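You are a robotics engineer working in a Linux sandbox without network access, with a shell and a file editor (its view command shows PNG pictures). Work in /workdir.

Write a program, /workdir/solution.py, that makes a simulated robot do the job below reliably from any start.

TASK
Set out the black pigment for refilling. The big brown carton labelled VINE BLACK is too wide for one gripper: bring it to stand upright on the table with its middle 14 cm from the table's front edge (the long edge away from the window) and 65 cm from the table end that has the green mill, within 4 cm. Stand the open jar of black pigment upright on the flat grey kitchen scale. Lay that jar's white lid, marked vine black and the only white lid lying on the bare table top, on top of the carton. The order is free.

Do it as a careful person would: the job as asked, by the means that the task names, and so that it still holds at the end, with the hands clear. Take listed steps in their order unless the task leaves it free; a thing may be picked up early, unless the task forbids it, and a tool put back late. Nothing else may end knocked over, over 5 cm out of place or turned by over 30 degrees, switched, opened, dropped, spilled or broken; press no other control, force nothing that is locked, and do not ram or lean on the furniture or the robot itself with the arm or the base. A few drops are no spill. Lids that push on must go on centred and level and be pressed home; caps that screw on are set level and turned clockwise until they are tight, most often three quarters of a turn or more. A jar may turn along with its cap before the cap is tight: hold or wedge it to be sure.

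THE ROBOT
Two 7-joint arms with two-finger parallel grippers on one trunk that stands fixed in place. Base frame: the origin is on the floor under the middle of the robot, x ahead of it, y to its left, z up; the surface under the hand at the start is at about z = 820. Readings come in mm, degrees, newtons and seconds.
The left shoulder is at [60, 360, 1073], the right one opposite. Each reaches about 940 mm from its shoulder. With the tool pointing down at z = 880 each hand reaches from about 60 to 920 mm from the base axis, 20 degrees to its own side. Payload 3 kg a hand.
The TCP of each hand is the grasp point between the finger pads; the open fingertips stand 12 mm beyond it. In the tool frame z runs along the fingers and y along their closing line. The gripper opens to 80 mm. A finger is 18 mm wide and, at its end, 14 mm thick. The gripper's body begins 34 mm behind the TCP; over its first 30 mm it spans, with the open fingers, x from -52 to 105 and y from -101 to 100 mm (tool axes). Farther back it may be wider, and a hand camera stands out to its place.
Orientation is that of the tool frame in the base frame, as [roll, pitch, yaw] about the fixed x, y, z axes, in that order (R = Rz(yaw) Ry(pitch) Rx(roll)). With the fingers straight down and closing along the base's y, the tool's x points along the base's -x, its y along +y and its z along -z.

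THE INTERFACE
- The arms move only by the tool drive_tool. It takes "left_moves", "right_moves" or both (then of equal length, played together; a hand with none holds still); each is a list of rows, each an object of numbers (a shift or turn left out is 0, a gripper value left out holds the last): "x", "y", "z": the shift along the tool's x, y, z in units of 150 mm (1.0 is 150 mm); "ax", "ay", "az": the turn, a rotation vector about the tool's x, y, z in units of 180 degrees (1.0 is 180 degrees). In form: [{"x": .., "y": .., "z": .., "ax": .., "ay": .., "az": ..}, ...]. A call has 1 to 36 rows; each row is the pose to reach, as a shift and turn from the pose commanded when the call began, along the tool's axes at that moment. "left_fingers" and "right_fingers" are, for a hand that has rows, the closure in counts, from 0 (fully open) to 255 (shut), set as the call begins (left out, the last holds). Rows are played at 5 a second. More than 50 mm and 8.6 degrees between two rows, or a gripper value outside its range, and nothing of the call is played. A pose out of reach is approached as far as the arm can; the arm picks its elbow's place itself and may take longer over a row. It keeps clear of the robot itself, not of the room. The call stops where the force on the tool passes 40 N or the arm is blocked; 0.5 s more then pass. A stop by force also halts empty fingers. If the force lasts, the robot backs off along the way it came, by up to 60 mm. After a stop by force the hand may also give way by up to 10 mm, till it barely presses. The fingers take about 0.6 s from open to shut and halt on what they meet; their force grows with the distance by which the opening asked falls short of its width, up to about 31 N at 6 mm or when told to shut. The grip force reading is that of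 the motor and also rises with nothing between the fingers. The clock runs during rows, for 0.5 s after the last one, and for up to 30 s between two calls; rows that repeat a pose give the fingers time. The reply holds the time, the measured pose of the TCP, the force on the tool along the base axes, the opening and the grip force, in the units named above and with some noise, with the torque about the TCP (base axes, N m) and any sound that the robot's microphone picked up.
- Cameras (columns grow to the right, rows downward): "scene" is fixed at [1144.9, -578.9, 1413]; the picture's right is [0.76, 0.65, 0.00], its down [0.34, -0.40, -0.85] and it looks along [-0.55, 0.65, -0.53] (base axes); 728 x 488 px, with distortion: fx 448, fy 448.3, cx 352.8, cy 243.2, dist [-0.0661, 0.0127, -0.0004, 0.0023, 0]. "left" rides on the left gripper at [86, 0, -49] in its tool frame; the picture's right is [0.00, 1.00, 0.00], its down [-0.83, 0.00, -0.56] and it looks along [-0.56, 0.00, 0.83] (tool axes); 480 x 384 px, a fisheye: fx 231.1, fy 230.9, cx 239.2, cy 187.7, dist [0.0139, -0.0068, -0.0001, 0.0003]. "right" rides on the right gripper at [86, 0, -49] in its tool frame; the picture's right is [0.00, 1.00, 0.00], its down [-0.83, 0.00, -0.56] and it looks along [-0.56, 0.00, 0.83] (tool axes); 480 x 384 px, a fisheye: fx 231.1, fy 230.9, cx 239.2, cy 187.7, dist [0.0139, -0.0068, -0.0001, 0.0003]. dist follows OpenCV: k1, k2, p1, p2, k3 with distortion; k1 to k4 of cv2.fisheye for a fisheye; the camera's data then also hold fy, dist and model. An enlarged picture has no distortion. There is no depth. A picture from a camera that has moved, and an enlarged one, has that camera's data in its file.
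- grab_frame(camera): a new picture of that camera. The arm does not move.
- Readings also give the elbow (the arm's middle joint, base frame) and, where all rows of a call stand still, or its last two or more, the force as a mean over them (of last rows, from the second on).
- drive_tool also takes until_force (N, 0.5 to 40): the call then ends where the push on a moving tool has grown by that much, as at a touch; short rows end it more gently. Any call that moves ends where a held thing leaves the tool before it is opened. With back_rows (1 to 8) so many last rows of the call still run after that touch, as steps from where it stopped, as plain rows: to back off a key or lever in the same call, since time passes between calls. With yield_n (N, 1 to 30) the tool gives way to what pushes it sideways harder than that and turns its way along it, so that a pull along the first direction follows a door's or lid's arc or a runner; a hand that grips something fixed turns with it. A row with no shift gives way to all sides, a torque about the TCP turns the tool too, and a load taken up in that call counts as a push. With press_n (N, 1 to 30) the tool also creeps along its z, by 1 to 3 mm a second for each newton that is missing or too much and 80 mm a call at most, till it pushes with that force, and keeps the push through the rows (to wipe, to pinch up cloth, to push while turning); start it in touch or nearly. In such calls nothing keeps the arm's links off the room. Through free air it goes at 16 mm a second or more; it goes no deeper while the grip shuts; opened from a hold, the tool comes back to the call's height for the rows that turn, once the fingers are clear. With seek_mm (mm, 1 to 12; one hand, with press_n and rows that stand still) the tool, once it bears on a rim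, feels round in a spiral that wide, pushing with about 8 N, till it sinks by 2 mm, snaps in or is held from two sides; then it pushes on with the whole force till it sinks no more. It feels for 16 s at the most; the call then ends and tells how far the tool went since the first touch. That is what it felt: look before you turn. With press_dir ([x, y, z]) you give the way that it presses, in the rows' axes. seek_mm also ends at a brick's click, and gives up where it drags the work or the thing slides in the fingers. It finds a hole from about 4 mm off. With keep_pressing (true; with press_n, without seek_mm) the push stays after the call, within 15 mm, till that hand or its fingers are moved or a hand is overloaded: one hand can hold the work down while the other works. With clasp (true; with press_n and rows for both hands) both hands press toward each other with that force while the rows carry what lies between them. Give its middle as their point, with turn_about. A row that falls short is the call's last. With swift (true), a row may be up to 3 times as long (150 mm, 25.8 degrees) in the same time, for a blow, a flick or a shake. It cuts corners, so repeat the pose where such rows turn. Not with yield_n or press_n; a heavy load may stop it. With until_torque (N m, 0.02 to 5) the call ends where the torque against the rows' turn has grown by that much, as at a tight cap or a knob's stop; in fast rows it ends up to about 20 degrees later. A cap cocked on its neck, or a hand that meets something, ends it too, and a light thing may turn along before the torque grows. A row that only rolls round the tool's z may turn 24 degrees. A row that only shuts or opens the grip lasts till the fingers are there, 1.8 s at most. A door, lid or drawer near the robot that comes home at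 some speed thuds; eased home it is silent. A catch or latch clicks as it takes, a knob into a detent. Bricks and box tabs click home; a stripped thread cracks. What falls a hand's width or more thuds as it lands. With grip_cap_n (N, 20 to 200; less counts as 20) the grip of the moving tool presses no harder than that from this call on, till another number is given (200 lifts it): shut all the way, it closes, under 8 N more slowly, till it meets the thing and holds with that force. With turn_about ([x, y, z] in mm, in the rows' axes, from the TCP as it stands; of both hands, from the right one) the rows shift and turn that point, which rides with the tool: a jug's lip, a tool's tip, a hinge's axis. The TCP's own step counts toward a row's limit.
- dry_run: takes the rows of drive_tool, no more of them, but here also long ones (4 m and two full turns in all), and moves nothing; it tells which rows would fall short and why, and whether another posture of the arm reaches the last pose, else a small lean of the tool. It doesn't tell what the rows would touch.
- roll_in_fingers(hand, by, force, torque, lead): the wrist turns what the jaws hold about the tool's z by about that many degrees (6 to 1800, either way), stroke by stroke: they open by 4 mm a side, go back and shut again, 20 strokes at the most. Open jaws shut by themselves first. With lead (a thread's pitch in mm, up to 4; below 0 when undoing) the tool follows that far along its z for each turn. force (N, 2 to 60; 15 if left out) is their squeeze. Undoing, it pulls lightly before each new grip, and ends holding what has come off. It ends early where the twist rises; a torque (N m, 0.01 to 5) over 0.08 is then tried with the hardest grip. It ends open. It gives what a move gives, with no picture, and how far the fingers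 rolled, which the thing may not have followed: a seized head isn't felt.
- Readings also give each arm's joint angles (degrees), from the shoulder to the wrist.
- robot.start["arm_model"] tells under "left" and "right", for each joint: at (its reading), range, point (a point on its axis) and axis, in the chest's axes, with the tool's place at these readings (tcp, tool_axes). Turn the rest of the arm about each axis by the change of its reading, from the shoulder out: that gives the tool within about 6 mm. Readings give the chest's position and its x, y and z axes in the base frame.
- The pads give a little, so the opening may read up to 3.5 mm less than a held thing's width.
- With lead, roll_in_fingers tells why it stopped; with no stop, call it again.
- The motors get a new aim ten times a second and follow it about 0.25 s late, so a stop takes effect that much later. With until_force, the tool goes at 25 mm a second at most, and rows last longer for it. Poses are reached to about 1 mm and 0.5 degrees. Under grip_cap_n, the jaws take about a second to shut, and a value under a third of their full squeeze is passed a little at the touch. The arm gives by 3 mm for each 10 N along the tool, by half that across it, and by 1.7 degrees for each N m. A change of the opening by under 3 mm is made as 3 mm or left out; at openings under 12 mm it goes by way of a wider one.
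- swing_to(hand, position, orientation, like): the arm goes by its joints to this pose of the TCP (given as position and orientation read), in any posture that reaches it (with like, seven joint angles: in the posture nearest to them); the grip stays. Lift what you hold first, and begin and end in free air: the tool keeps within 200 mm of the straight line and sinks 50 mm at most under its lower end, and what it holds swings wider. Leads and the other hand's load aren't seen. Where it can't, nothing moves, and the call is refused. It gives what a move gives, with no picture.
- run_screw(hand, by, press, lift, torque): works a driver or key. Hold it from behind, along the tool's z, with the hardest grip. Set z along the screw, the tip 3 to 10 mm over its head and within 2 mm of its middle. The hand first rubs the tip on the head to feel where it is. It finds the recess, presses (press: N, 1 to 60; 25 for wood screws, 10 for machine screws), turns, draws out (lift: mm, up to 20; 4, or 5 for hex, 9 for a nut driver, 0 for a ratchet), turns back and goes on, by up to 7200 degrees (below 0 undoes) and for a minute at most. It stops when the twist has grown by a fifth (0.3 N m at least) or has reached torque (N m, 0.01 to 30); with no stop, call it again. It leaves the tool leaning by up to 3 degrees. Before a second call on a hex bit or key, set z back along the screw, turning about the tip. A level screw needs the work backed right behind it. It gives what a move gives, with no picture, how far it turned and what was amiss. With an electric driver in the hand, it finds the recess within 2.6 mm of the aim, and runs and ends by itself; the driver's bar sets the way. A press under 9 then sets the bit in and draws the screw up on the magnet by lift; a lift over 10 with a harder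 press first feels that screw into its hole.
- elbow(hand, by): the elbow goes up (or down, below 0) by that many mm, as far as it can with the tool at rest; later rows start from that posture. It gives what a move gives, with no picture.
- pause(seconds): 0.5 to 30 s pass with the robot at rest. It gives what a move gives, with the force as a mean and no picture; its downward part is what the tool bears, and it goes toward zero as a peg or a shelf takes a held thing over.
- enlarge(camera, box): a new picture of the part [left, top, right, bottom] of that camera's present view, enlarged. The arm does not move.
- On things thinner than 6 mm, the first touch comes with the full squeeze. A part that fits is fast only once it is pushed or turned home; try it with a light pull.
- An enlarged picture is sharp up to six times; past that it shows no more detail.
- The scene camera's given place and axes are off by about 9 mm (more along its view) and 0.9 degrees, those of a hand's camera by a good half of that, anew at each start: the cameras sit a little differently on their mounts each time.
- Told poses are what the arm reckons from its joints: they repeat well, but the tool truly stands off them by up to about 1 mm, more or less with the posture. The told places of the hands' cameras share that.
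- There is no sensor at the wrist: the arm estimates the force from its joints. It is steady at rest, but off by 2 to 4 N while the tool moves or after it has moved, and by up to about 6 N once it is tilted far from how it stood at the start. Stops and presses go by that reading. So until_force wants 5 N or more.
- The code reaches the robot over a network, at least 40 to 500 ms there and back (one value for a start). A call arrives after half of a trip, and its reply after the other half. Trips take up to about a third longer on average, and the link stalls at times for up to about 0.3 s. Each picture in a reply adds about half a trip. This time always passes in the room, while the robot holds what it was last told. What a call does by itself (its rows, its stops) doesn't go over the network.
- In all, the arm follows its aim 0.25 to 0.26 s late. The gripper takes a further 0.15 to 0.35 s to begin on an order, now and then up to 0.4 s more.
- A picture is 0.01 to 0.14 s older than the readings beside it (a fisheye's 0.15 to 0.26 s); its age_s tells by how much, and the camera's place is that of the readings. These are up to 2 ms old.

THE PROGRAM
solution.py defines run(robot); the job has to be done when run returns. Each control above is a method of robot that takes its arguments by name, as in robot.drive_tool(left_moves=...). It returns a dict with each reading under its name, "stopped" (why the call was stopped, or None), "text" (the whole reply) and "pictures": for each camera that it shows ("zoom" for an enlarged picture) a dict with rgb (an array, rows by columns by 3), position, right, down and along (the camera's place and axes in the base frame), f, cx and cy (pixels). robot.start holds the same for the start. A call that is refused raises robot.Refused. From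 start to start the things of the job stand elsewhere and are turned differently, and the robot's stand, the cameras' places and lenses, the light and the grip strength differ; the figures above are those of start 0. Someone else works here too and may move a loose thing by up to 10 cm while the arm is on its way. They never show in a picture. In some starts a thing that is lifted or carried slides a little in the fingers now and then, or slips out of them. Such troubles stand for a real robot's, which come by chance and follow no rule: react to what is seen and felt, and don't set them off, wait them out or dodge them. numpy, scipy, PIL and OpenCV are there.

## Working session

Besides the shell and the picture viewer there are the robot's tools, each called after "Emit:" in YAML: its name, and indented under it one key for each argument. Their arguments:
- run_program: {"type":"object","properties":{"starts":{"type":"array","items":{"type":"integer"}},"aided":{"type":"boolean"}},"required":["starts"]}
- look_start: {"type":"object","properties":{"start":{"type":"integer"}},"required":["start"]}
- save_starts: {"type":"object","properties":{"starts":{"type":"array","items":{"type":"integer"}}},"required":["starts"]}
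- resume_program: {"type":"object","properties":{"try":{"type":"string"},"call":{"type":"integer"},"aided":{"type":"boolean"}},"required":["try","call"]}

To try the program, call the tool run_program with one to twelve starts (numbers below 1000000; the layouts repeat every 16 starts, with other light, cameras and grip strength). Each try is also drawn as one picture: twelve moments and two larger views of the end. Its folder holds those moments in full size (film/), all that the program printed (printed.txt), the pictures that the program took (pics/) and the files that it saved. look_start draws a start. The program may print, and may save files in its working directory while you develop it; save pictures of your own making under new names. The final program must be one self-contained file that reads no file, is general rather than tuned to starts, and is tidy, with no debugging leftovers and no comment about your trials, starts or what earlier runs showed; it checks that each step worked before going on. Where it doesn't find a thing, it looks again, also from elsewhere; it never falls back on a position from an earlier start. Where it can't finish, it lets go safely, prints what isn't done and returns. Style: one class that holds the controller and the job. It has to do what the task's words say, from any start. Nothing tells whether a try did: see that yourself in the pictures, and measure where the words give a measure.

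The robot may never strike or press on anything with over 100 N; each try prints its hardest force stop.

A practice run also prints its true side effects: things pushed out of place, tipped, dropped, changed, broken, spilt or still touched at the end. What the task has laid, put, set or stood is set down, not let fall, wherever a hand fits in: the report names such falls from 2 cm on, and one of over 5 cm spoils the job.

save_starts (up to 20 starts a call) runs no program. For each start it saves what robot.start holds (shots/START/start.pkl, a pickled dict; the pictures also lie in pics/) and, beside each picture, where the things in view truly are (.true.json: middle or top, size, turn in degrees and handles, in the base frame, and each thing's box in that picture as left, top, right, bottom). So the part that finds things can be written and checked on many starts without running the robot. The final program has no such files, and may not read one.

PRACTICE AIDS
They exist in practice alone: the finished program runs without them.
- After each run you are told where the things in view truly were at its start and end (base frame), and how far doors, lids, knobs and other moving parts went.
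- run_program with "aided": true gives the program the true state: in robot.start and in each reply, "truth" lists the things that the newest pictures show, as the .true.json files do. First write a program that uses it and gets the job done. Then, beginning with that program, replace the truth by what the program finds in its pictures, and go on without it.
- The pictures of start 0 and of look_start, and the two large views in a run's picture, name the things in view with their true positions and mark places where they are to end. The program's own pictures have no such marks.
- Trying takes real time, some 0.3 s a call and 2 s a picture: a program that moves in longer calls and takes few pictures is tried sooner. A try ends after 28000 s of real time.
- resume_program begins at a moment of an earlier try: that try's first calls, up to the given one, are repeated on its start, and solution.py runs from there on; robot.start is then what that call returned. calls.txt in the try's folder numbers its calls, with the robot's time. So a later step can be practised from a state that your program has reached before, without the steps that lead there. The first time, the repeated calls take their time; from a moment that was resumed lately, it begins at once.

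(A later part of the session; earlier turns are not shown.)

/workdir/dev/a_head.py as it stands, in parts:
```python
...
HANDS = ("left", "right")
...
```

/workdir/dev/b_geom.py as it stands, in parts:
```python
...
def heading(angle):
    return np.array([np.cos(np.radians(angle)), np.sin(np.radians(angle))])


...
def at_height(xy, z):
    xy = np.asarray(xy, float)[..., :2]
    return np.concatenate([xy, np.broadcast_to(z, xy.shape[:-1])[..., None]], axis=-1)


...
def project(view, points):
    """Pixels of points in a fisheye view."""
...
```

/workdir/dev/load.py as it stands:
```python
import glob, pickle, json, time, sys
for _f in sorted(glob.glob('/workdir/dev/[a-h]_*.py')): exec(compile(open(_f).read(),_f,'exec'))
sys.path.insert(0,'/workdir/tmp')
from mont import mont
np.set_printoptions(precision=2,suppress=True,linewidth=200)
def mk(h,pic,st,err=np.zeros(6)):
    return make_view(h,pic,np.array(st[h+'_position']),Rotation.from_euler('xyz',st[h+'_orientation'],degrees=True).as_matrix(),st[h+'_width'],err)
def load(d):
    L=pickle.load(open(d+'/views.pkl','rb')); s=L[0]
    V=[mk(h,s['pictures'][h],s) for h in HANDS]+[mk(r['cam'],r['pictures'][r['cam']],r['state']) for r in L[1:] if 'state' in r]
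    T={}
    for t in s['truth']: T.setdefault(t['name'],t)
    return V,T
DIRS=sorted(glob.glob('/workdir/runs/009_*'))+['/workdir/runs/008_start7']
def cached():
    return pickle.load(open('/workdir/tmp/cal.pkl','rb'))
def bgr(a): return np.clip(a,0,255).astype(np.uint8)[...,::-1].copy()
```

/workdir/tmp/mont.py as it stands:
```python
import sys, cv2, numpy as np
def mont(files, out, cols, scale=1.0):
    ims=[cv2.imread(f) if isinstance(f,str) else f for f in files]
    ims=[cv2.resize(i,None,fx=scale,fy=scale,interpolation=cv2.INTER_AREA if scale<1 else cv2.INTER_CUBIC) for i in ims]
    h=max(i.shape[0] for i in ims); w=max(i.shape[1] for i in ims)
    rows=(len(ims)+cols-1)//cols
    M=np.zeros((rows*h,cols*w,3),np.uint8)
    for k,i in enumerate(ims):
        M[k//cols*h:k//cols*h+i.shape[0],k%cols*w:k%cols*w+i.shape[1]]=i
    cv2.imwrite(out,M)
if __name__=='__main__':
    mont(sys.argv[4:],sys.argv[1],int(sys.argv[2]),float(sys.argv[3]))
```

```bash
cd /workdir; head -70 runs/010_start0/log.txt | cut -c1-330; tail -1 runs/010_start0/log.txt
```

```text
  #1 t4 n19  L[619.7, 380.4, 1149.3] F[-4, -1, 3] w80.0 R[470.2, -690.4, 1140.6] F[1, 0, 1] w80.0  carton [607, -27, 915] y-132 t0 jar [767, 429, 843] y137 t0 lid [800, 10, 825] y-90 t0
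  #5 t14 n33  L[740.3, 300.2, 1119.9] F[0, -2, 2] w80.0 R[540.1, -699.9, 1139.6] F[1, -2, 0] w80.0 
  #9 t24 n36  L[548.6, 300.1, 1146.4] F[1, 0, 0] w80.0 R[505.5, -507.7, 1138.5] F[0, -1, 1] w80.0 
  #10 t26 n8  L[520.1, 300.0, 1150.6] F[-2, -1, 2] w80.0 R[499.7, -480.3, 1140.7] F[1, -1, 1] w80.0 
  #14 t35 n31  L[729.4, 370.5, 1113.4] F[-1, -1, 1] w80.0 R[718.7, -169.1, 1120.7] F[2, -3, 2] w80.0 
  #18 t41 n19  L[659.4, 130.1, 1139.9] F[-1, 0, 2] w80.0 R[540.7, -230.6, 1170.1] F[2, -2, 1] w80.0 
STOCK 12 goal [574.3, -95.1] | carton [607.3, -27.3] z820 s0.97 y47.2 | scale [817.9, -172.8] z820 s0.81 y-2.6 | jar [767.5, 427.5] z820 s1.12 tone-1.17 | lid [800.9, 8.7] z820 s0.65 | others 22 11.5s
  #22 dry left hand would fall short: row 4, 5, 6 (row 4: the arm is stretched; short by 10.0 mm and 19.0 degrees; another posture of the arm reaches the last pose)
  #23 dry left hand would fall short: row 6, 7, 8 (row 6: joint 2, 5 at its end (1 is at the shoulder); short by 40.0 mm and 1.0 degrees; another posture of the arm reaches the last pose)
right hand would fall 
  #24 dry left hand would fall short: row 4, 5, 6 (row 4: the arm is stretched; short by 10.0 mm and 19.0 degrees; another posture of the arm reaches the last pose)
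  #25 dry left hand would fall short: row 6, 7, 8 (row 6: joint 2, 5 at its end (1 is at the shoulder); short by 40.0 mm and 1.0 degrees; another posture of the arm reaches the last pose)
right hand would fall 
  #26 dry left hand would fall short: row 4, 5, 6 (row 4: the arm is stretched; short by 10.0 mm and 19.0 degrees; another posture of the arm reaches the last pose)
  #27 dry left hand would fall short: row 5, 6 (row 5: the arm is stretched; short by 15.0 mm and 29.0 degrees; another posture of the arm reaches the last pose)
right hand would fall short: row 10 (row 10: joi
  #28 dry left hand would fall short: row 6, 7, 8, 9, 10 (row 6: joint 2, 5 at its end (1 is at the shoulder); short by 40.0 mm and 1.0 degrees; another posture of the arm reaches the last pose)
right hand woul
  #29 dry right hand would fall short: row 5, 6 (row 5: the arm is stretched; short by 31.0 mm and 23.0 degrees; another posture of the arm reaches the last pose)
  #30 dry left hand would fall short: row 5, 6 (row 5: the arm is stretched; short by 15.0 mm and 29.0 degrees; another posture of the arm reaches the last pose)
  #31 dry right hand would fall short: row 5, 6 (row 5: the arm is stretched; short by 31.0 mm and 23.0 degrees; another posture of the arm reaches the last pose)
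  #32 dry left hand would fall short: row 5, 6 (row 5: the arm is stretched; short by 15.0 mm and 29.0 degrees; another posture of the arm reaches the last pose)
  #33 dry left hand would fall short: row 5 (row 5: the arm is stretched; short by 10.0 mm and 19.0 degrees; another posture of the arm reaches the last pose)
  #34 dry right hand would fall short: row 5, 6 (row 5: the arm is stretched; short by 31.0 mm and 23.0 degrees; another posture of the arm reaches the last pose)
  #35 dry right hand would fall short: row 5 (row 5: the arm is stretched; short by 21.0 mm and 15.0 degrees; another posture of the arm reaches the last pose)
  #36 dry left hand would fall short: row 5 (row 5: the arm is stretched; short by 10.0 mm and 19.0 degrees; another posture of the arm reaches the last pose)
  #37 dry right hand would fall short: row 5 (row 5: the arm is stretched; short by 21.0 mm and 15.0 degrees; another posture of the arm reaches the last pose)
  #38 dry left hand would fall short: row 5 (row 5: the arm is stretched; short by 10.0 mm and 19.0 degrees; another posture of the arm reaches the last pose)
  #39 dry right hand would fall short: row 5 (row 5: the arm is stretched; short by 21.0 mm and 15.0 degrees; another posture of the arm reaches the last pose)
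PRINT Setback with the carton at its place: the hands cannot reach round the carton
  #40 t66 n19  L[730.4, 370.5, 1113.5] F[2, -1, 2] w80.0 R[719.8, -169.6, 1119.2] F[1, -1, 1] w80.0 
  #44 t73 n19  L[659.5, 129.9, 1138.7] F[0, -1, 1] w80.0 R[539.8, -230.0, 1169.5] F[1, -1, 2] w80.0 
STOCK 4 goal [574.3, -95.1] | carton [608.0, -27.4] z820 s0.94 y46.6 | scale [818.0, -171.3] z820 s0.89 y-2.8 | jar [767.0, 428.0] z820 s1.38 tone-1.20 | lid [801.0, 9.1] z820 s0.72 | others 21 4.2s
  #48 dry left hand would fall short: row 4, 5, 6 (row 4: the arm is stretched; short by 12.0 mm and 24.0 degrees; another posture of the arm reaches the last pose)
  #49 dry left hand would fall short: row 6, 7 (row 6: joint 2, 5 at its end (1 is at the shoulder); short by 36.0 mm and 0.0 degrees; another posture of the arm reaches the last pose)
right hand would fall sho
  #50 dry left hand would fall short: row 4, 5, 6 (row 4: the arm is stretched; short by 12.0 mm and 24.0 degrees; another posture of the arm reaches the last pose)
  #51 dry left hand would fall short: row 6, 7, 8 (row 6: joint 2, 5 at its end (1 is at the shoulder); short by 36.0 mm and 0.0 degrees; another posture of the arm reaches the last pose)
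right hand would fall 
  #52 dry left hand would fall short: row 4, 5, 6 (row 4: the arm is stretched; short by 12.0 mm and 24.0 degrees; another posture of the arm reaches the last pose)
  #53 dry left hand would fall short: row 4, 5, 6 (row 4: the arm is stretched; short by 5.0 mm and 7.0 degrees; another posture of the arm reaches the last pose)
right hand would fall short: row 10 (row 10: jo
  #54 dry left hand would fall short: row 6, 7, 8, 9, 10 (row 6: joint 2, 5 at its end (1 is at the shoulder); short by 36.0 mm and 0.0 degrees; another posture of the arm reaches the last pose)
right hand woul
  #55 dry right hand would fall short: row 5, 6 (row 5: the arm is stretched; short by 29.0 mm and 21.0 degrees; another posture of the arm reaches the last pose)
  #56 dry left hand would fall short: row 4, 5, 6 (row 4: the arm is stretched; short by 5.0 mm and 7.0 degrees; another posture of the arm reaches the last pose)
  #57 dry right hand would fall short: row 5, 6 (row 5: the arm is stretched; short by 29.0 mm and 21.0 degrees; another posture of the arm reaches the last pose)
  #58 dry left hand would fall short: row 4, 5, 6 (row 4: the arm is stretched; short by 5.0 mm and 7.0 degrees; another posture of the arm reaches the last pose)
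  #59 dry left hand would fall short: row 5 (row 5: the arm is stretched; short by 13.0 mm and 23.0 degrees; another posture of the arm reaches the last pose)
  #60 dry right hand would fall short: row 5, 6 (row 5: the arm is stretched; short by 29.0 mm and 21.0 degrees; another posture of the arm reaches the last pose)
  #61 dry right hand would fall short: row 5 (row 5: the arm is stretched; short by 17.0 mm and 12.0 degrees; another posture of the arm reaches the last pose)
  #62 dry left hand would fall short: row 5 (row 5: the arm is stretched; short by 13.0 mm and 23.0 degrees; another posture of the arm reaches the last pose)
  #63 dry right hand would fall short: row 5 (row 5: the arm is stretched; short by 17.0 mm and 12.0 degrees; another posture of the arm reaches the last pose)
  #64 dry left hand would fall short: row 5 (row 5: the arm is stretched; short by 13.0 mm and 23.0 degrees; another posture of the arm reaches the last pose)
  #65 dry right hand would fall short: row 5 (row 5: the arm is stretched; short by 17.0 mm and 12.0 degrees; another posture of the arm reaches the last pose)
PRINT Setback with the carton at its place: the hands cannot reach round the carton
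  #66 t87 n19  L[730.2, 369.6, 1114.2] F[-2, -1, -1] w80.0 R[720.2, -170.4, 1119.7] F[0, -2, 2] w80.0 
  #70 t94 n19  L[659.6, 130.1, 1137.9] F[-2, 0, 0] w80.0 R[539.7, -230.1, 1169.1] F[0, -2, 1] w80.0 
STOCK 4 goal [574.3, -95.1] | carton [608.0, -27.4] z820 s0.93 y46.4 | scale [817.3, -169.9] z820 s0.81 y-3.9 | jar [767.0, 428.0] z820 s1.35 tone-1.18 | lid [800.8, 9.4] z820 s0.76 | others 21 4.0s
  #74 dry left hand would fall short: row 4, 5, 6 (row 4: the arm is stretched; short by 13.0 mm and 24.0 degrees; another posture of the arm reaches the last pose)
  #75 dry left hand would fall short: row 6, 7, 8 (row 6: joint 2, 5 at its end (1 is at the shoulder); short by 38.0 mm and 0.0 degrees; another posture of the arm reaches the last pose)
right hand would fall 
  #76 dry left hand would fall short: row 4, 5, 6 (row 4: the arm is stretched; short by 13.0 mm and 24.0 degrees; another posture of the arm reaches the last pose)
  #77 dry left hand would fall short: row 6, 7, 8 (row 6: joint 2, 5 at its end (1 is at the shoulder); short by 38.0 mm and 0.0 degrees; another posture of the arm reaches the last pose)
right hand would fall 
  #78 dry left hand would fall short: row 4, 5, 6 (row 4: the arm is stretched; short by 13.0 mm and 24.0 degrees; another posture of the arm reaches the last pose)
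  #79 dry left hand would fall short: row 4, 5, 6 (row 4: the arm is stretched; short by 7.0 mm and 12.0 degrees; another posture of the arm reaches the last pose)
right hand would fall short: row 10 (row 10: j
  #80 dry left hand would fall short: row 6, 7, 8, 9, 10 (row 6: joint 2, 5 at its end (1 is at the shoulder); short by 38.0 mm and 0.0 degrees; another posture of the arm reaches the last pose)
right hand woul
real 1778
```

View /workdir/runs/010_start0/film.png

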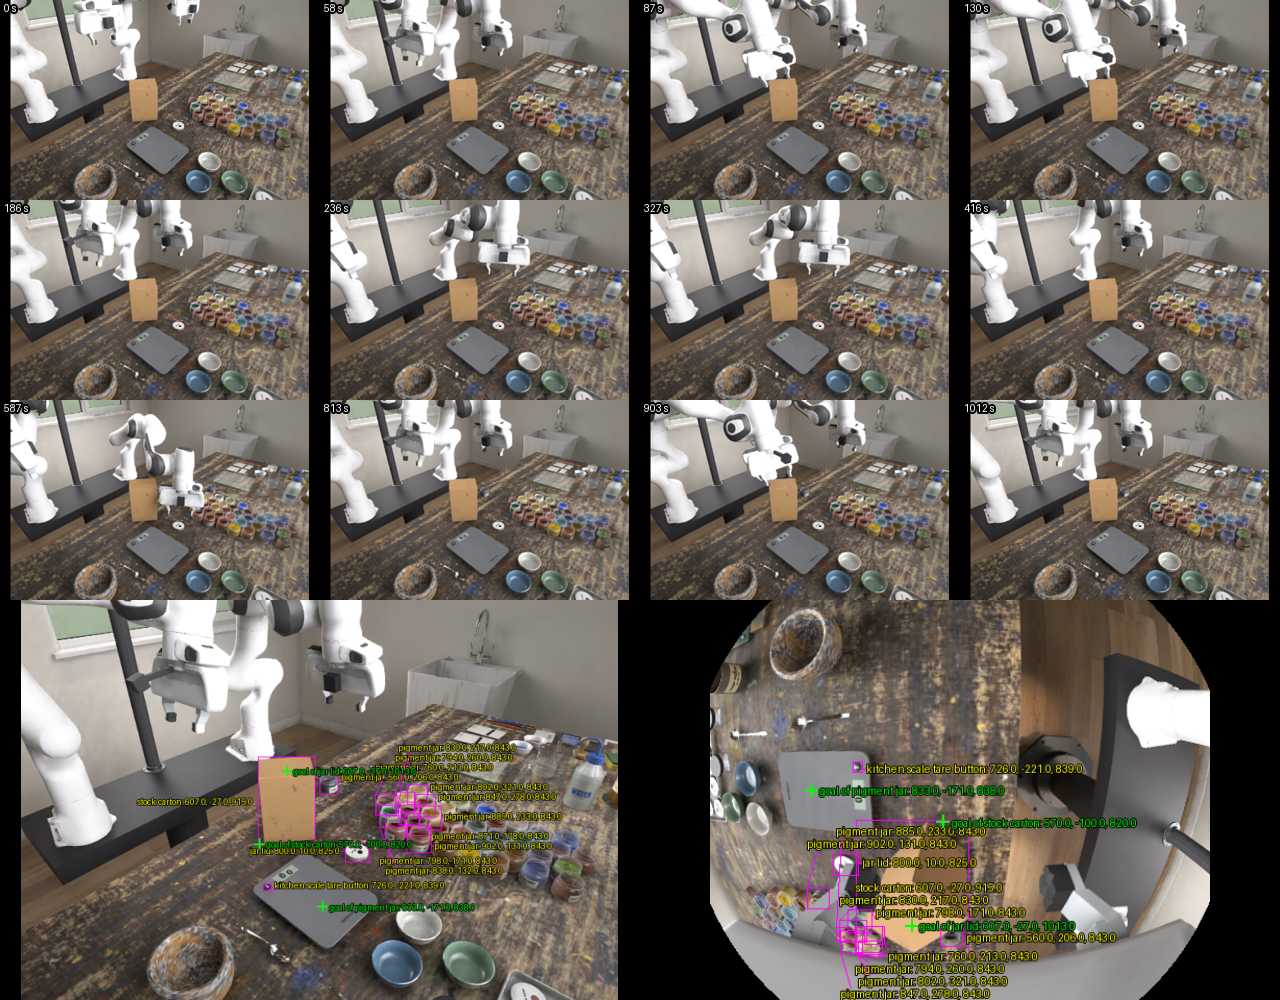

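```bash
cd /workdir && grep -n "GRASP" runs/010_start0/log.txt | cut -c1-200 | sed -n '1p;8,11p'; n=$(grep -n "GRASP" runs/010_start0/log.txt | head -1 | cut -d: -f1); sed -n "$((n-2)),$((n+14))p" runs/010_start0/log.txt | cut -c1-260; echo ......; n=$(grep -n "GRASP" runs/010_start0/log.txt | sed -n 10p | cut -d: -f1); sed -n "$((n-2)),$((n+36))p" runs/010_start0/log.txt | cut -c1-260
```

```text
220:GRASP to [608.0, -27.3] {'hand': 'left', 'twist': -35.0, 'lean': 16.0, 'opening': 80.0, 'height': 15.5} cost 9.5 0.4s
358:GRASP to [607.3, -27.4] {'hand': 'left', 'twist': -35.0, 'lean': 16.0, 'opening': 80.0, 'height': 15.5} cost 8.9 0.4s
373:GRASP to [817.3, -171.3] None None 0.5s
376:GRASP to [560.0, 210.0] {'hand': 'left', 'twist': -75.0, 'lean': 0.0, 'opening': 80.0, 'height': 26.0} cost 0.1 0.6s
398:GRASP to [817.3, -170.6] {'hand': 'right', 'twist': -95.0, 'lean': 0.0, 'opening': 80.0, 'height': 26.0} cost 0.6 0.7s
  #232 dry left hand would fall short: row 5 (row 5: the arm is stretched; short by 15.0 mm and 3.0 degrees; another posture of the arm reaches the last pose)
  #233 dry every row is in reach
GRASP to [608.0, -27.3] {'hand': 'left', 'twist': -35.0, 'lean': 16.0, 'opening': 80.0, 'height': 15.5} cost 9.5 0.4s
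  #234 t236 n12  L[799.4, 9.0, 1109.2] F[-2, 1, 0] w80.0 
  #235 t240 n12  L[802.3, 9.5, 945.4] F[0, -1, 3] w80.0 
  SEE find_lids ['[801.8, 8.7] z820 s0.84']
  #238 t243 n6  L[800.9, 8.9, 925.3] F[-1, -1, 1] w80.0 
  SEE find_lids ['[801.5, 8.5] z820 s0.83']
  #241 t247 n10  L[801.4, 8.8, 872.9] F[-1, 0, 4] w80.0 
  #242 t250 n14 l_force=7 L[805.3, 6.6, 868.8] F[-2, 2, -2] w80.0 STOP stopped in row 8 (left hand): the arm was blocked (forearm on something outside); the commanded pose is now the measured one
  #243 t252 n6 fingers=0 L[805.5, 6.7, 868.4] F[-2, 0, 0] w80.0 
  #244 t254 n9  L[805.7, 7.8, 912.8] F[0, 0, 1] w80.0 
  #245 t257 n12  L[803.8, 6.8, 1103.6] F[-1, 1, 0] w80.0 
PRINT Setback with the lid on the carton: stopped in row 8 (left hand): the arm was blocked (forearm on something outside); the commanded pose is now the measured one
  #246 t262 n20  L[728.7, 369.6, 1116.0] F[0, -1, -1] w80.0 R[719.9, -169.7, 1119.5] F[2, -4, -1] w80.0 
  #250 t268 n19  L[661.4, 129.7, 1138.3] F[1, 1, 2] w80.0 R[540.6, -231.1, 1170.0] F[1, 0, 1] w80.0 
STOCK 4 goal [574.3, -95.1] | carton [608.0, -27.4] z820 s0.93 y46.4 | scale [817.3, -170.6] z820 s0.81 y-3.0 | jar [767.0, 428.0] z820 s1.37 tone-1.19 | lid [801.0, 9.3] z820 s0.74 | others 21 4.3s
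......
  #427 t611 n11  R[478.9, -440.2, 1178.6] F[1, -1, 0] w80.0 
  #428 dry every row is in reach
GRASP to [560.0, 210.0] {'hand': 'left', 'twist': -75.0, 'lean': 0.0, 'opening': 80.0, 'height': 26.0} cost 0.1 0.6s
  #429 t615 n13  L[767.6, 427.4, 1109.6] F[-2, -1, 2] w80.0 
  #430 t618 n12  L[767.4, 427.8, 956.2] F[1, 1, 1] w80.0 
  SEE find_jars ['[767.5, 430.5] z820 s1.14 tone-1.16']
  #433 t622 n8  L[766.4, 427.3, 894.9] F[-1, 1, 0] w80.0 
  SEE find_jars ['[766.0, 434.5] z820 s0.48 tone-1.02']
  #436 t625 n7  L[767.1, 432.1, 883.6] F[-2, 0, 2] w80.0 
  #437 t629 n14 l_force=7 L[766.7, 432.6, 845.9] F[-1, -1, 3] w80.0 
  #438 t631 n6 fingers=255 L[766.4, 432.6, 846.0] F[-2, 0, 2] w52.3  jar [768, 429, 844] y137 t0
  #439 t633 n6  L[766.2, 432.7, 860.8] F[0, 1, 1] w52.3  jar [767, 429, 858] y137 t0
  #440 t638 n22  L[560.0, 209.5, 859.9] F[1, 3, 2] w52.3  jar [560, 206, 857] y114 t0
  #441 t641 n14 l_force=6 L[560.6, 209.8, 846.0] F[0, 0, 2] w52.3 STOP stopped in row 12 (left hand): the force on the tool changed by as much as was asked; the commanded pose now lies on the row's lin jar [560, 206, 844] y114 t0
  #442 t643 n6 l_force=6 L[560.7, 209.8, 846.0] F[1, 0, 3] w52.3 STOP stopped in row 3 (left hand): the force on the tool changed by as much as was asked; the commanded pose now lies on the row's line jar [561, 206, 844] y114 t0
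  #443 t645 n6 fingers=0 L[560.7, 209.8, 846.0] F[1, 0, 3] w80.0  jar [560, 206, 843] y114 t0
  #444 t648 n9  L[560.7, 209.4, 890.6] F[0, 1, 2] w80.0 
  #445 t651 n13  L[560.0, 209.8, 1109.8] F[0, -1, 0] w80.0 
  #446 t656 n20  L[729.7, 370.7, 1113.8] F[-1, 0, -2] w80.0 R[720.0, -169.8, 1119.3] F[1, -3, 0] w80.0 
  #450 t662 n19  L[661.7, 129.1, 1139.8] F[0, 0, 1] w80.0 R[539.9, -229.5, 1169.5] F[1, -1, 1] w80.0 
STOCK 4 goal [574.3, -95.1] | carton [607.3, -27.4] z820 s0.93 y46.5 | scale [817.3, -170.6] z820 s0.89 y-3.1 | jar [562.0, 205.0] z820 s1.00 tone-0.98 | lid [800.7, 9.3] z820 s0.75 | others 21 3.9s
  #454 t672 n15  L[480.5, 441.0, 1179.6] F[0, -1, 1] w80.0 
  #455 dry right hand would fall short: row 8, 9 (row 8: joint 7 at its end (1 is at the shoulder); short by 27.0 mm and 20.0 degrees; another posture of the arm reaches the last pose)
  #456 dry every row is in reach
GRASP to [817.3, -170.6] {'hand': 'right', 'twist': -95.0, 'lean': 0.0, 'opening': 80.0, 'height': 26.0} cost 0.6 0.7s
  #457 t680 n29  R[564.1, 204.3, 1108.7] F[1, -2, 1] w80.0 
  #458 t683 n12  R[562.5, 205.5, 955.2] F[1, -2, -1] w80.0 
  SEE find_jars ['[560.5, 208.0] z820 s0.54 tone-1.24']
  #461 t687 n8  R[562.3, 204.8, 895.2] F[1, -2, 1] w80.0 
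  SEE find_jars []
  #464 t690 n6 fingers=0 R[562.3, 204.8, 895.3] F[1, -2, 1] w80.0 
  #465 t693 n9  R[562.2, 204.7, 940.0] F[1, -1, 2] w80.0 
  #466 t696 n11  R[562.1, 204.9, 1109.8] F[2, -3, 1] w80.0 
PRINT Setback with the jar on the scale: it is not where it was
  #467 t704 n36  L[721.4, 373.2, 1116.3] F[-2, 0, 1] w80.0 R[715.1, -156.5, 1119.8] F[1, -2, 1] w80.0 
  #468 t705 n4  L[729.7, 369.3, 1115.3] F[-3, -1, 1] w80.0 R[720.2, -170.3, 1119.4] F[1, -2, 2] w80.0 
  #472 t712 n19  L[660.6, 130.2, 1137.1] F[-1, -2, 0] w80.0 R[540.1, -230.4, 1170.7] F[0, -2, 0] w80.0 
STOCK 4 goal [574.3, -95.1] | carton [607.3, -27.4] z820 s0.93 y46.0 | scale [817.3, -171.3] z820 s0.89 y-2.9 | jar [562.0, 205.0] z820 s1.04 tone-1.03 | lid [800.9, 9.2] z820 s0.74 | others 21 3.8s
  #476 t722 n15  L[479.9, 439.8, 1180.5] F[-1, 0, 2] w80.0 
```

```bash
cd /workdir && ls -la runs/010_start0 | head -20; cat > tmp/t9.py <<'EOF'
exec(open('/workdir/dev/load.py').read())
e,S=pickle.load(open(sys.argv[1]+'/looks.pkl','rb'))
for k,(n,V,T,z,r) in enumerate(S):
    if k<8 or 20<=k<27 or 50<k<62: print(n,*[(h[0],np.round(r[h+'_position']).astype(int).tolist(),np.round(r[h+'_joint angles']).astype(int).tolist(),np.round(r[h+'_elbow']).astype(int).tolist()) for h in HANDS])
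st=pickle.load(open('shots/0/start.pkl','rb'))
print(json.dumps(st['arm_model']))
EOF
python3 tmp/t9.py runs/010_start0
```

```text
total 103216
drwxr-xr-x  4 agent agent      4096 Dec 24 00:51 .
drwxr-xr-x 22 agent agent      4096 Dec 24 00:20 ..
-rw-r--r--  1 agent agent     12804 Jan  1  1970 calls.txt
drwxr-xr-x  2 agent agent      4096 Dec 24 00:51 film
-rw-r--r--  1 agent agent   1862286 Jan  1  1970 film.png
-rw-r--r--  1 agent agent     56656 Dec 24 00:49 log.txt
-rw-r--r--  1 agent agent 103665141 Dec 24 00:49 looks.pkl
drwxr-xr-x  2 agent agent     12288 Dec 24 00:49 pics
-rw-r--r--  1 agent agent      2531 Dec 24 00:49 printed.txt
-rw-r--r--  1 agent agent     56654 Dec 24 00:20 solution.py
4 ('l', [620, 380, 1149], [-2, 20, 0, 77, -1, 110, -2], [247, 365, 1340]) ('r', [470, -690, 1141], [-14, 14, -27, 89, 1, 106, -12], [196, -432, 1361])
8 ('l', [740, 300, 1120], [-10, 12, 18, 102, -11, 47, -163], [207, 362, 1364]) ('r', [540, -700, 1140], [-12, 7, -19, 101, -13, 76, -78], [165, -411, 1378])
13 ('l', [520, 300, 1150], [-15, -15, 15, 123, 18, 78, 65], [60, 338, 1399]) ('r', [500, -480, 1141], [0, -19, -4, 131, -31, 71, -78], [35, -366, 1399])
17 ('l', [729, 370, 1114], [-12, 23, 21, 84, -28, 79, -76], [255, 372, 1335]) ('r', [719, -169, 1121], [15, 12, 3, 102, -12, 46, -150], [201, -318, 1365])
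21 ('l', [659, 130, 1140], [0, 20, 29, 84, -17, 83, -60], [234, 322, 1347]) ('r', [541, -230, 1170], [16, -9, 4, 114, -14, 80, -67], [91, -345, 1398])
43 ('l', [730, 370, 1114], [-10, 23, 19, 83, -27, 79, -77], [256, 369, 1334]) ('r', [720, -170, 1119], [14, 12, 4, 102, -13, 46, -150], [203, -319, 1364])
47 ('l', [660, 130, 1139], [1, 19, 27, 85, -16, 82, -60], [231, 320, 1348]) ('r', [540, -230, 1169], [16, -9, 5, 114, -14, 80, -67], [90, -345, 1398])
69 ('l', [730, 370, 1114], [-12, 23, 20, 83, -28, 80, -76], [257, 371, 1334]) ('r', [720, -170, 1120], [18, 12, 0, 101, -11, 46, -151], [202, -315, 1364])
229 ('l', [659, 130, 1141], [-1, 19, 29, 85, -16, 83, -60], [232, 322, 1348]) ('r', [539, -229, 1169], [22, -9, -1, 114, -14, 81, -66], [92, -349, 1398])
237 ('l', [802, 10, 945], [14, 54, 16, 60, -4, 54, -36], [348, 264, 1194]) ('r', [480, -440, 1180], [15, -26, -25, 126, -1, 78, -97], [2, -412, 1390])
240 ('l', [801, 9, 925], [14, 55, 16, 61, -4, 52, -36], [350, 263, 1189]) ('r', [480, -440, 1180], [15, -26, -25, 126, -1, 78, -97], [2, -412, 1390])
249 ('l', [729, 370, 1116], [0, 22, 5, 84, -22, 78, -79], [252, 351, 1337]) ('r', [720, -170, 1120], [32, 13, -16, 102, -7, 46, -154], [197, -300, 1363])
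253 ('l', [662, 130, 1138], [11, 18, 14, 85, -12, 82, -63], [227, 306, 1349]) ('r', [541, -231, 1170], [35, -9, -14, 113, -16, 82, -65], [97, -358, 1397])
261 ('l', [802, 9, 946], [16, 54, 13, 59, -1, 55, -37], [346, 259, 1193]) ('r', [479, -440, 1179], [30, -30, -37, 126, -8, 79, -92], [-1, -453, 1380])
264 ('l', [801, 9, 925], [16, 55, 13, 61, -1, 53, -37], [348, 259, 1189]) ('r', [479, -439, 1179], [30, -30, -37, 126, -8, 79, -92], [-1, -453, 1380])
413 ('l', [801, 9, 925], [17, 55, 12, 61, 0, 52, -38], [347, 256, 1190]) ('r', [481, -440, 1180], [121, 28, -144, 124, 25, 85, -121], [54, -258, 1383])
422 ('l', [730, 370, 1114], [3, 22, 2, 84, -21, 78, -80], [253, 347, 1336]) ('r', [720, -170, 1120], [146, -22, -121, 100, -36, 52, -136], [230, -390, 1350])
426 ('l', [659, 130, 1139], [14, 18, 12, 85, -11, 81, -64], [223, 304, 1350]) ('r', [540, -230, 1171], [138, 17, -124, 114, -1, 79, -78], [71, -278, 1389])
432 ('l', [767, 428, 956], [-7, 35, 2, 85, -1, 60, -74], [307, 387, 1285]) ('r', [479, -440, 1178], [120, 29, -144, 125, 26, 85, -122], [54, -254, 1382])
435 ('l', [766, 427, 895], [-7, 39, 2, 87, -2, 53, -74], [323, 389, 1265]) ('r', [479, -440, 1178], [120, 29, -144, 125, 26, 85, -122], [54, -254, 1382])
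449 ('l', [730, 371, 1114], [0, 22, 6, 84, -23, 78, -79], [253, 353, 1336]) ('r', [720, -170, 1120], [146, -22, -120, 100, -36, 52, -137], [231, -391, 1350])
453 ('l', [662, 129, 1140], [10, 18, 15, 84, -12, 82, -62], [228, 307, 1348]) ('r', [540, -230, 1170], [137, 18, -123, 114, 0, 79, -78], [69, -274, 1388])
460 ('l', [481, 441, 1179], [-7, -22, -7, 126, 7, 79, -105], [14, 363, 1396]) ('r', [562, 206, 956], [83, 64, -65, 64, 56, 81, 74], [172, -72, 1178])
463 ('l', [481, 441, 1179], [-7, -22, -7, 126, 7, 79, -105], [14, 363, 1396]) ('r', [562, 205, 895], [83, 67, -61, 67, 57, 75, 73], [169, -64, 1159])
471 ('l', [730, 369, 1115], [2, 21, 3, 84, -22, 77, -80], [252, 348, 1337]) ('r', [720, -170, 1119], [66, 20, -54, 102, 11, 46, -164], [183, -249, 1354])
475 ('l', [661, 130, 1137], [13, 18, 12, 85, -11, 81, -63], [225, 304, 1349]) ('r', [540, -230, 1171], [84, -17, -57, 112, -27, 86, -56], [124, -414, 1389])
{"left": {"at": [4.66, 4.27, 4.3, 86.32, -0.31, 89.41, 8.91], "range": [[-164.0, 164.0], [-99.0, 99.0], [-164.0, 164.0], [6.0, 174.0], [-164.0, 164.0], [-33.0, 179.0], [-209.0, 119.0]], "point": [[60.0, 360.0, 0.0], [60.0, 360.0, 0.0], [83.4, 358.1, 315.1], [164.7, 345.3, 309.0], [544.9, 285.8, 387.6], [544.9, 285.8, 387.6], [631.9, 272.1, 280.7]], "axis": [[0.0, 0.0, -1.0], [0.0813, 0.9967, 0.0], [-0.0742, 0.006, -0.9972], [0.1556, 0.9878, -0.0056], [-0.9878, 0.1556, 0.01], [0.1556, 0.9878, -0.0002], [-0.0003, 0.0002, 1.0]], "slides": [false, false, false, false, false, false, false], "tcp": [631.9, 272.1, 180.7], "tool_axes": [[-1.0, 0.0008, -0.0003], [0.0008, 1.0, -0.0002], [0.0003, -0.0002, -1.0]]}, "right": {"at": [16.4, -6.8, 5.24, 101.89, 0.66, 84.81, 21.56], "range": [[-164.0, 164.0], [-99.0, 99.0], [-164.0, 164.0], [6.0, 174.0], [-164.0, 164.0], [-33.0, 179.0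], [-209.0, 119.0]], "point": [[60.0, -360.0, 0.0], [60.0, -360.0, 0.0], [24.1, -370.6, 313.8], [100.2, -340.3, 323.5], [462.5, -196.3, 371.4], [462.5, -196.3, 371.4], [544.4, -163.9, 264.5]], "axis": [[0.0, 0.0, 1.0], [-0.2823, 0.9593, 0.0], [-0.1136, -0.0334, 0.993], [-0.3681, 0.9297, -0.0108], [0.9264, 0.3658, -0.0892], [-0.3672, 0.9301, 0.0007], [0.0009, 0.0011, -1.0]], "slides": [false, false, false, false, false, false, false], "tcp": [544.5, -163.8, 164.5], "tool_axes": [[-1.0, 0.0002, -0.0009], [0.0002, 1.0, 0.0011], [0.0009, 0.0011, -1.0]]}}
```

```bash
cd /workdir && ls runs/010_start0/film; cat > tmp/t10.py <<'EOF'
exec(open('/workdir/dev/load.py').read())
e,S=pickle.load(open('runs/010_start0/looks.pkl','rb'))
ims=[]
for n,V,T,z,r in S:
    if n in (432,435,460,463,237,240):
        v=V[0]; im=bgr(v.rgb)
        t=[t for t in T if t['name']==('pigment jar' if n>300 else 'jar lid')][0]; c=np.array(t['centre'])
        s=3; p0=project(v,c+[0,0,15])
        im=cv2.warpAffine(im,np.float32([[s,0,240-s*p0[0]],[0,s,220-s*p0[1]]]),(480,440),flags=cv2.INTER_CUBIC)
        for rad,h,col in ((21,47,(0,255,0)),(25.5,27,(0,0,255)),(27.5,0,(255,0,0))) if n>300 else ((28,10,(0,255,0)),):
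            for p in project(v,at_height(c[:2]+rad*heading(np.arange(0,360,15)).T,z+h)): cv2.circle(im,tuple(((p-p0)*s+[240,220]).astype(int).tolist()),1,col,-1)
        ims.append(im)
cv2.imwrite('tmp/m.png',np.vstack([np.hstack(ims[0::2]),np.hstack(ims[1::2])]))
print(e)
EOF
python3 tmp/t10.py; python3 tmp/mont.py tmp/m2.png 2 1 $(ls runs/010_start0/film/* | sed -n '6p;9p')
```

```text
00_0s.png
01_58s.png
02_87s.png
03_130s.png
04_186s.png
05_236s.png
06_327s.png
07_416s.png
08_587s.png
09_813s.png
10_903s.png
11_1012s.png
{'left': array([ 2.36,  2.3 , -2.53, -0.41, -0.13, -0.19]), 'right': array([  0.75,   0.18, -10.45,   0.51,   0.1 ,  -0.1 ])}
```

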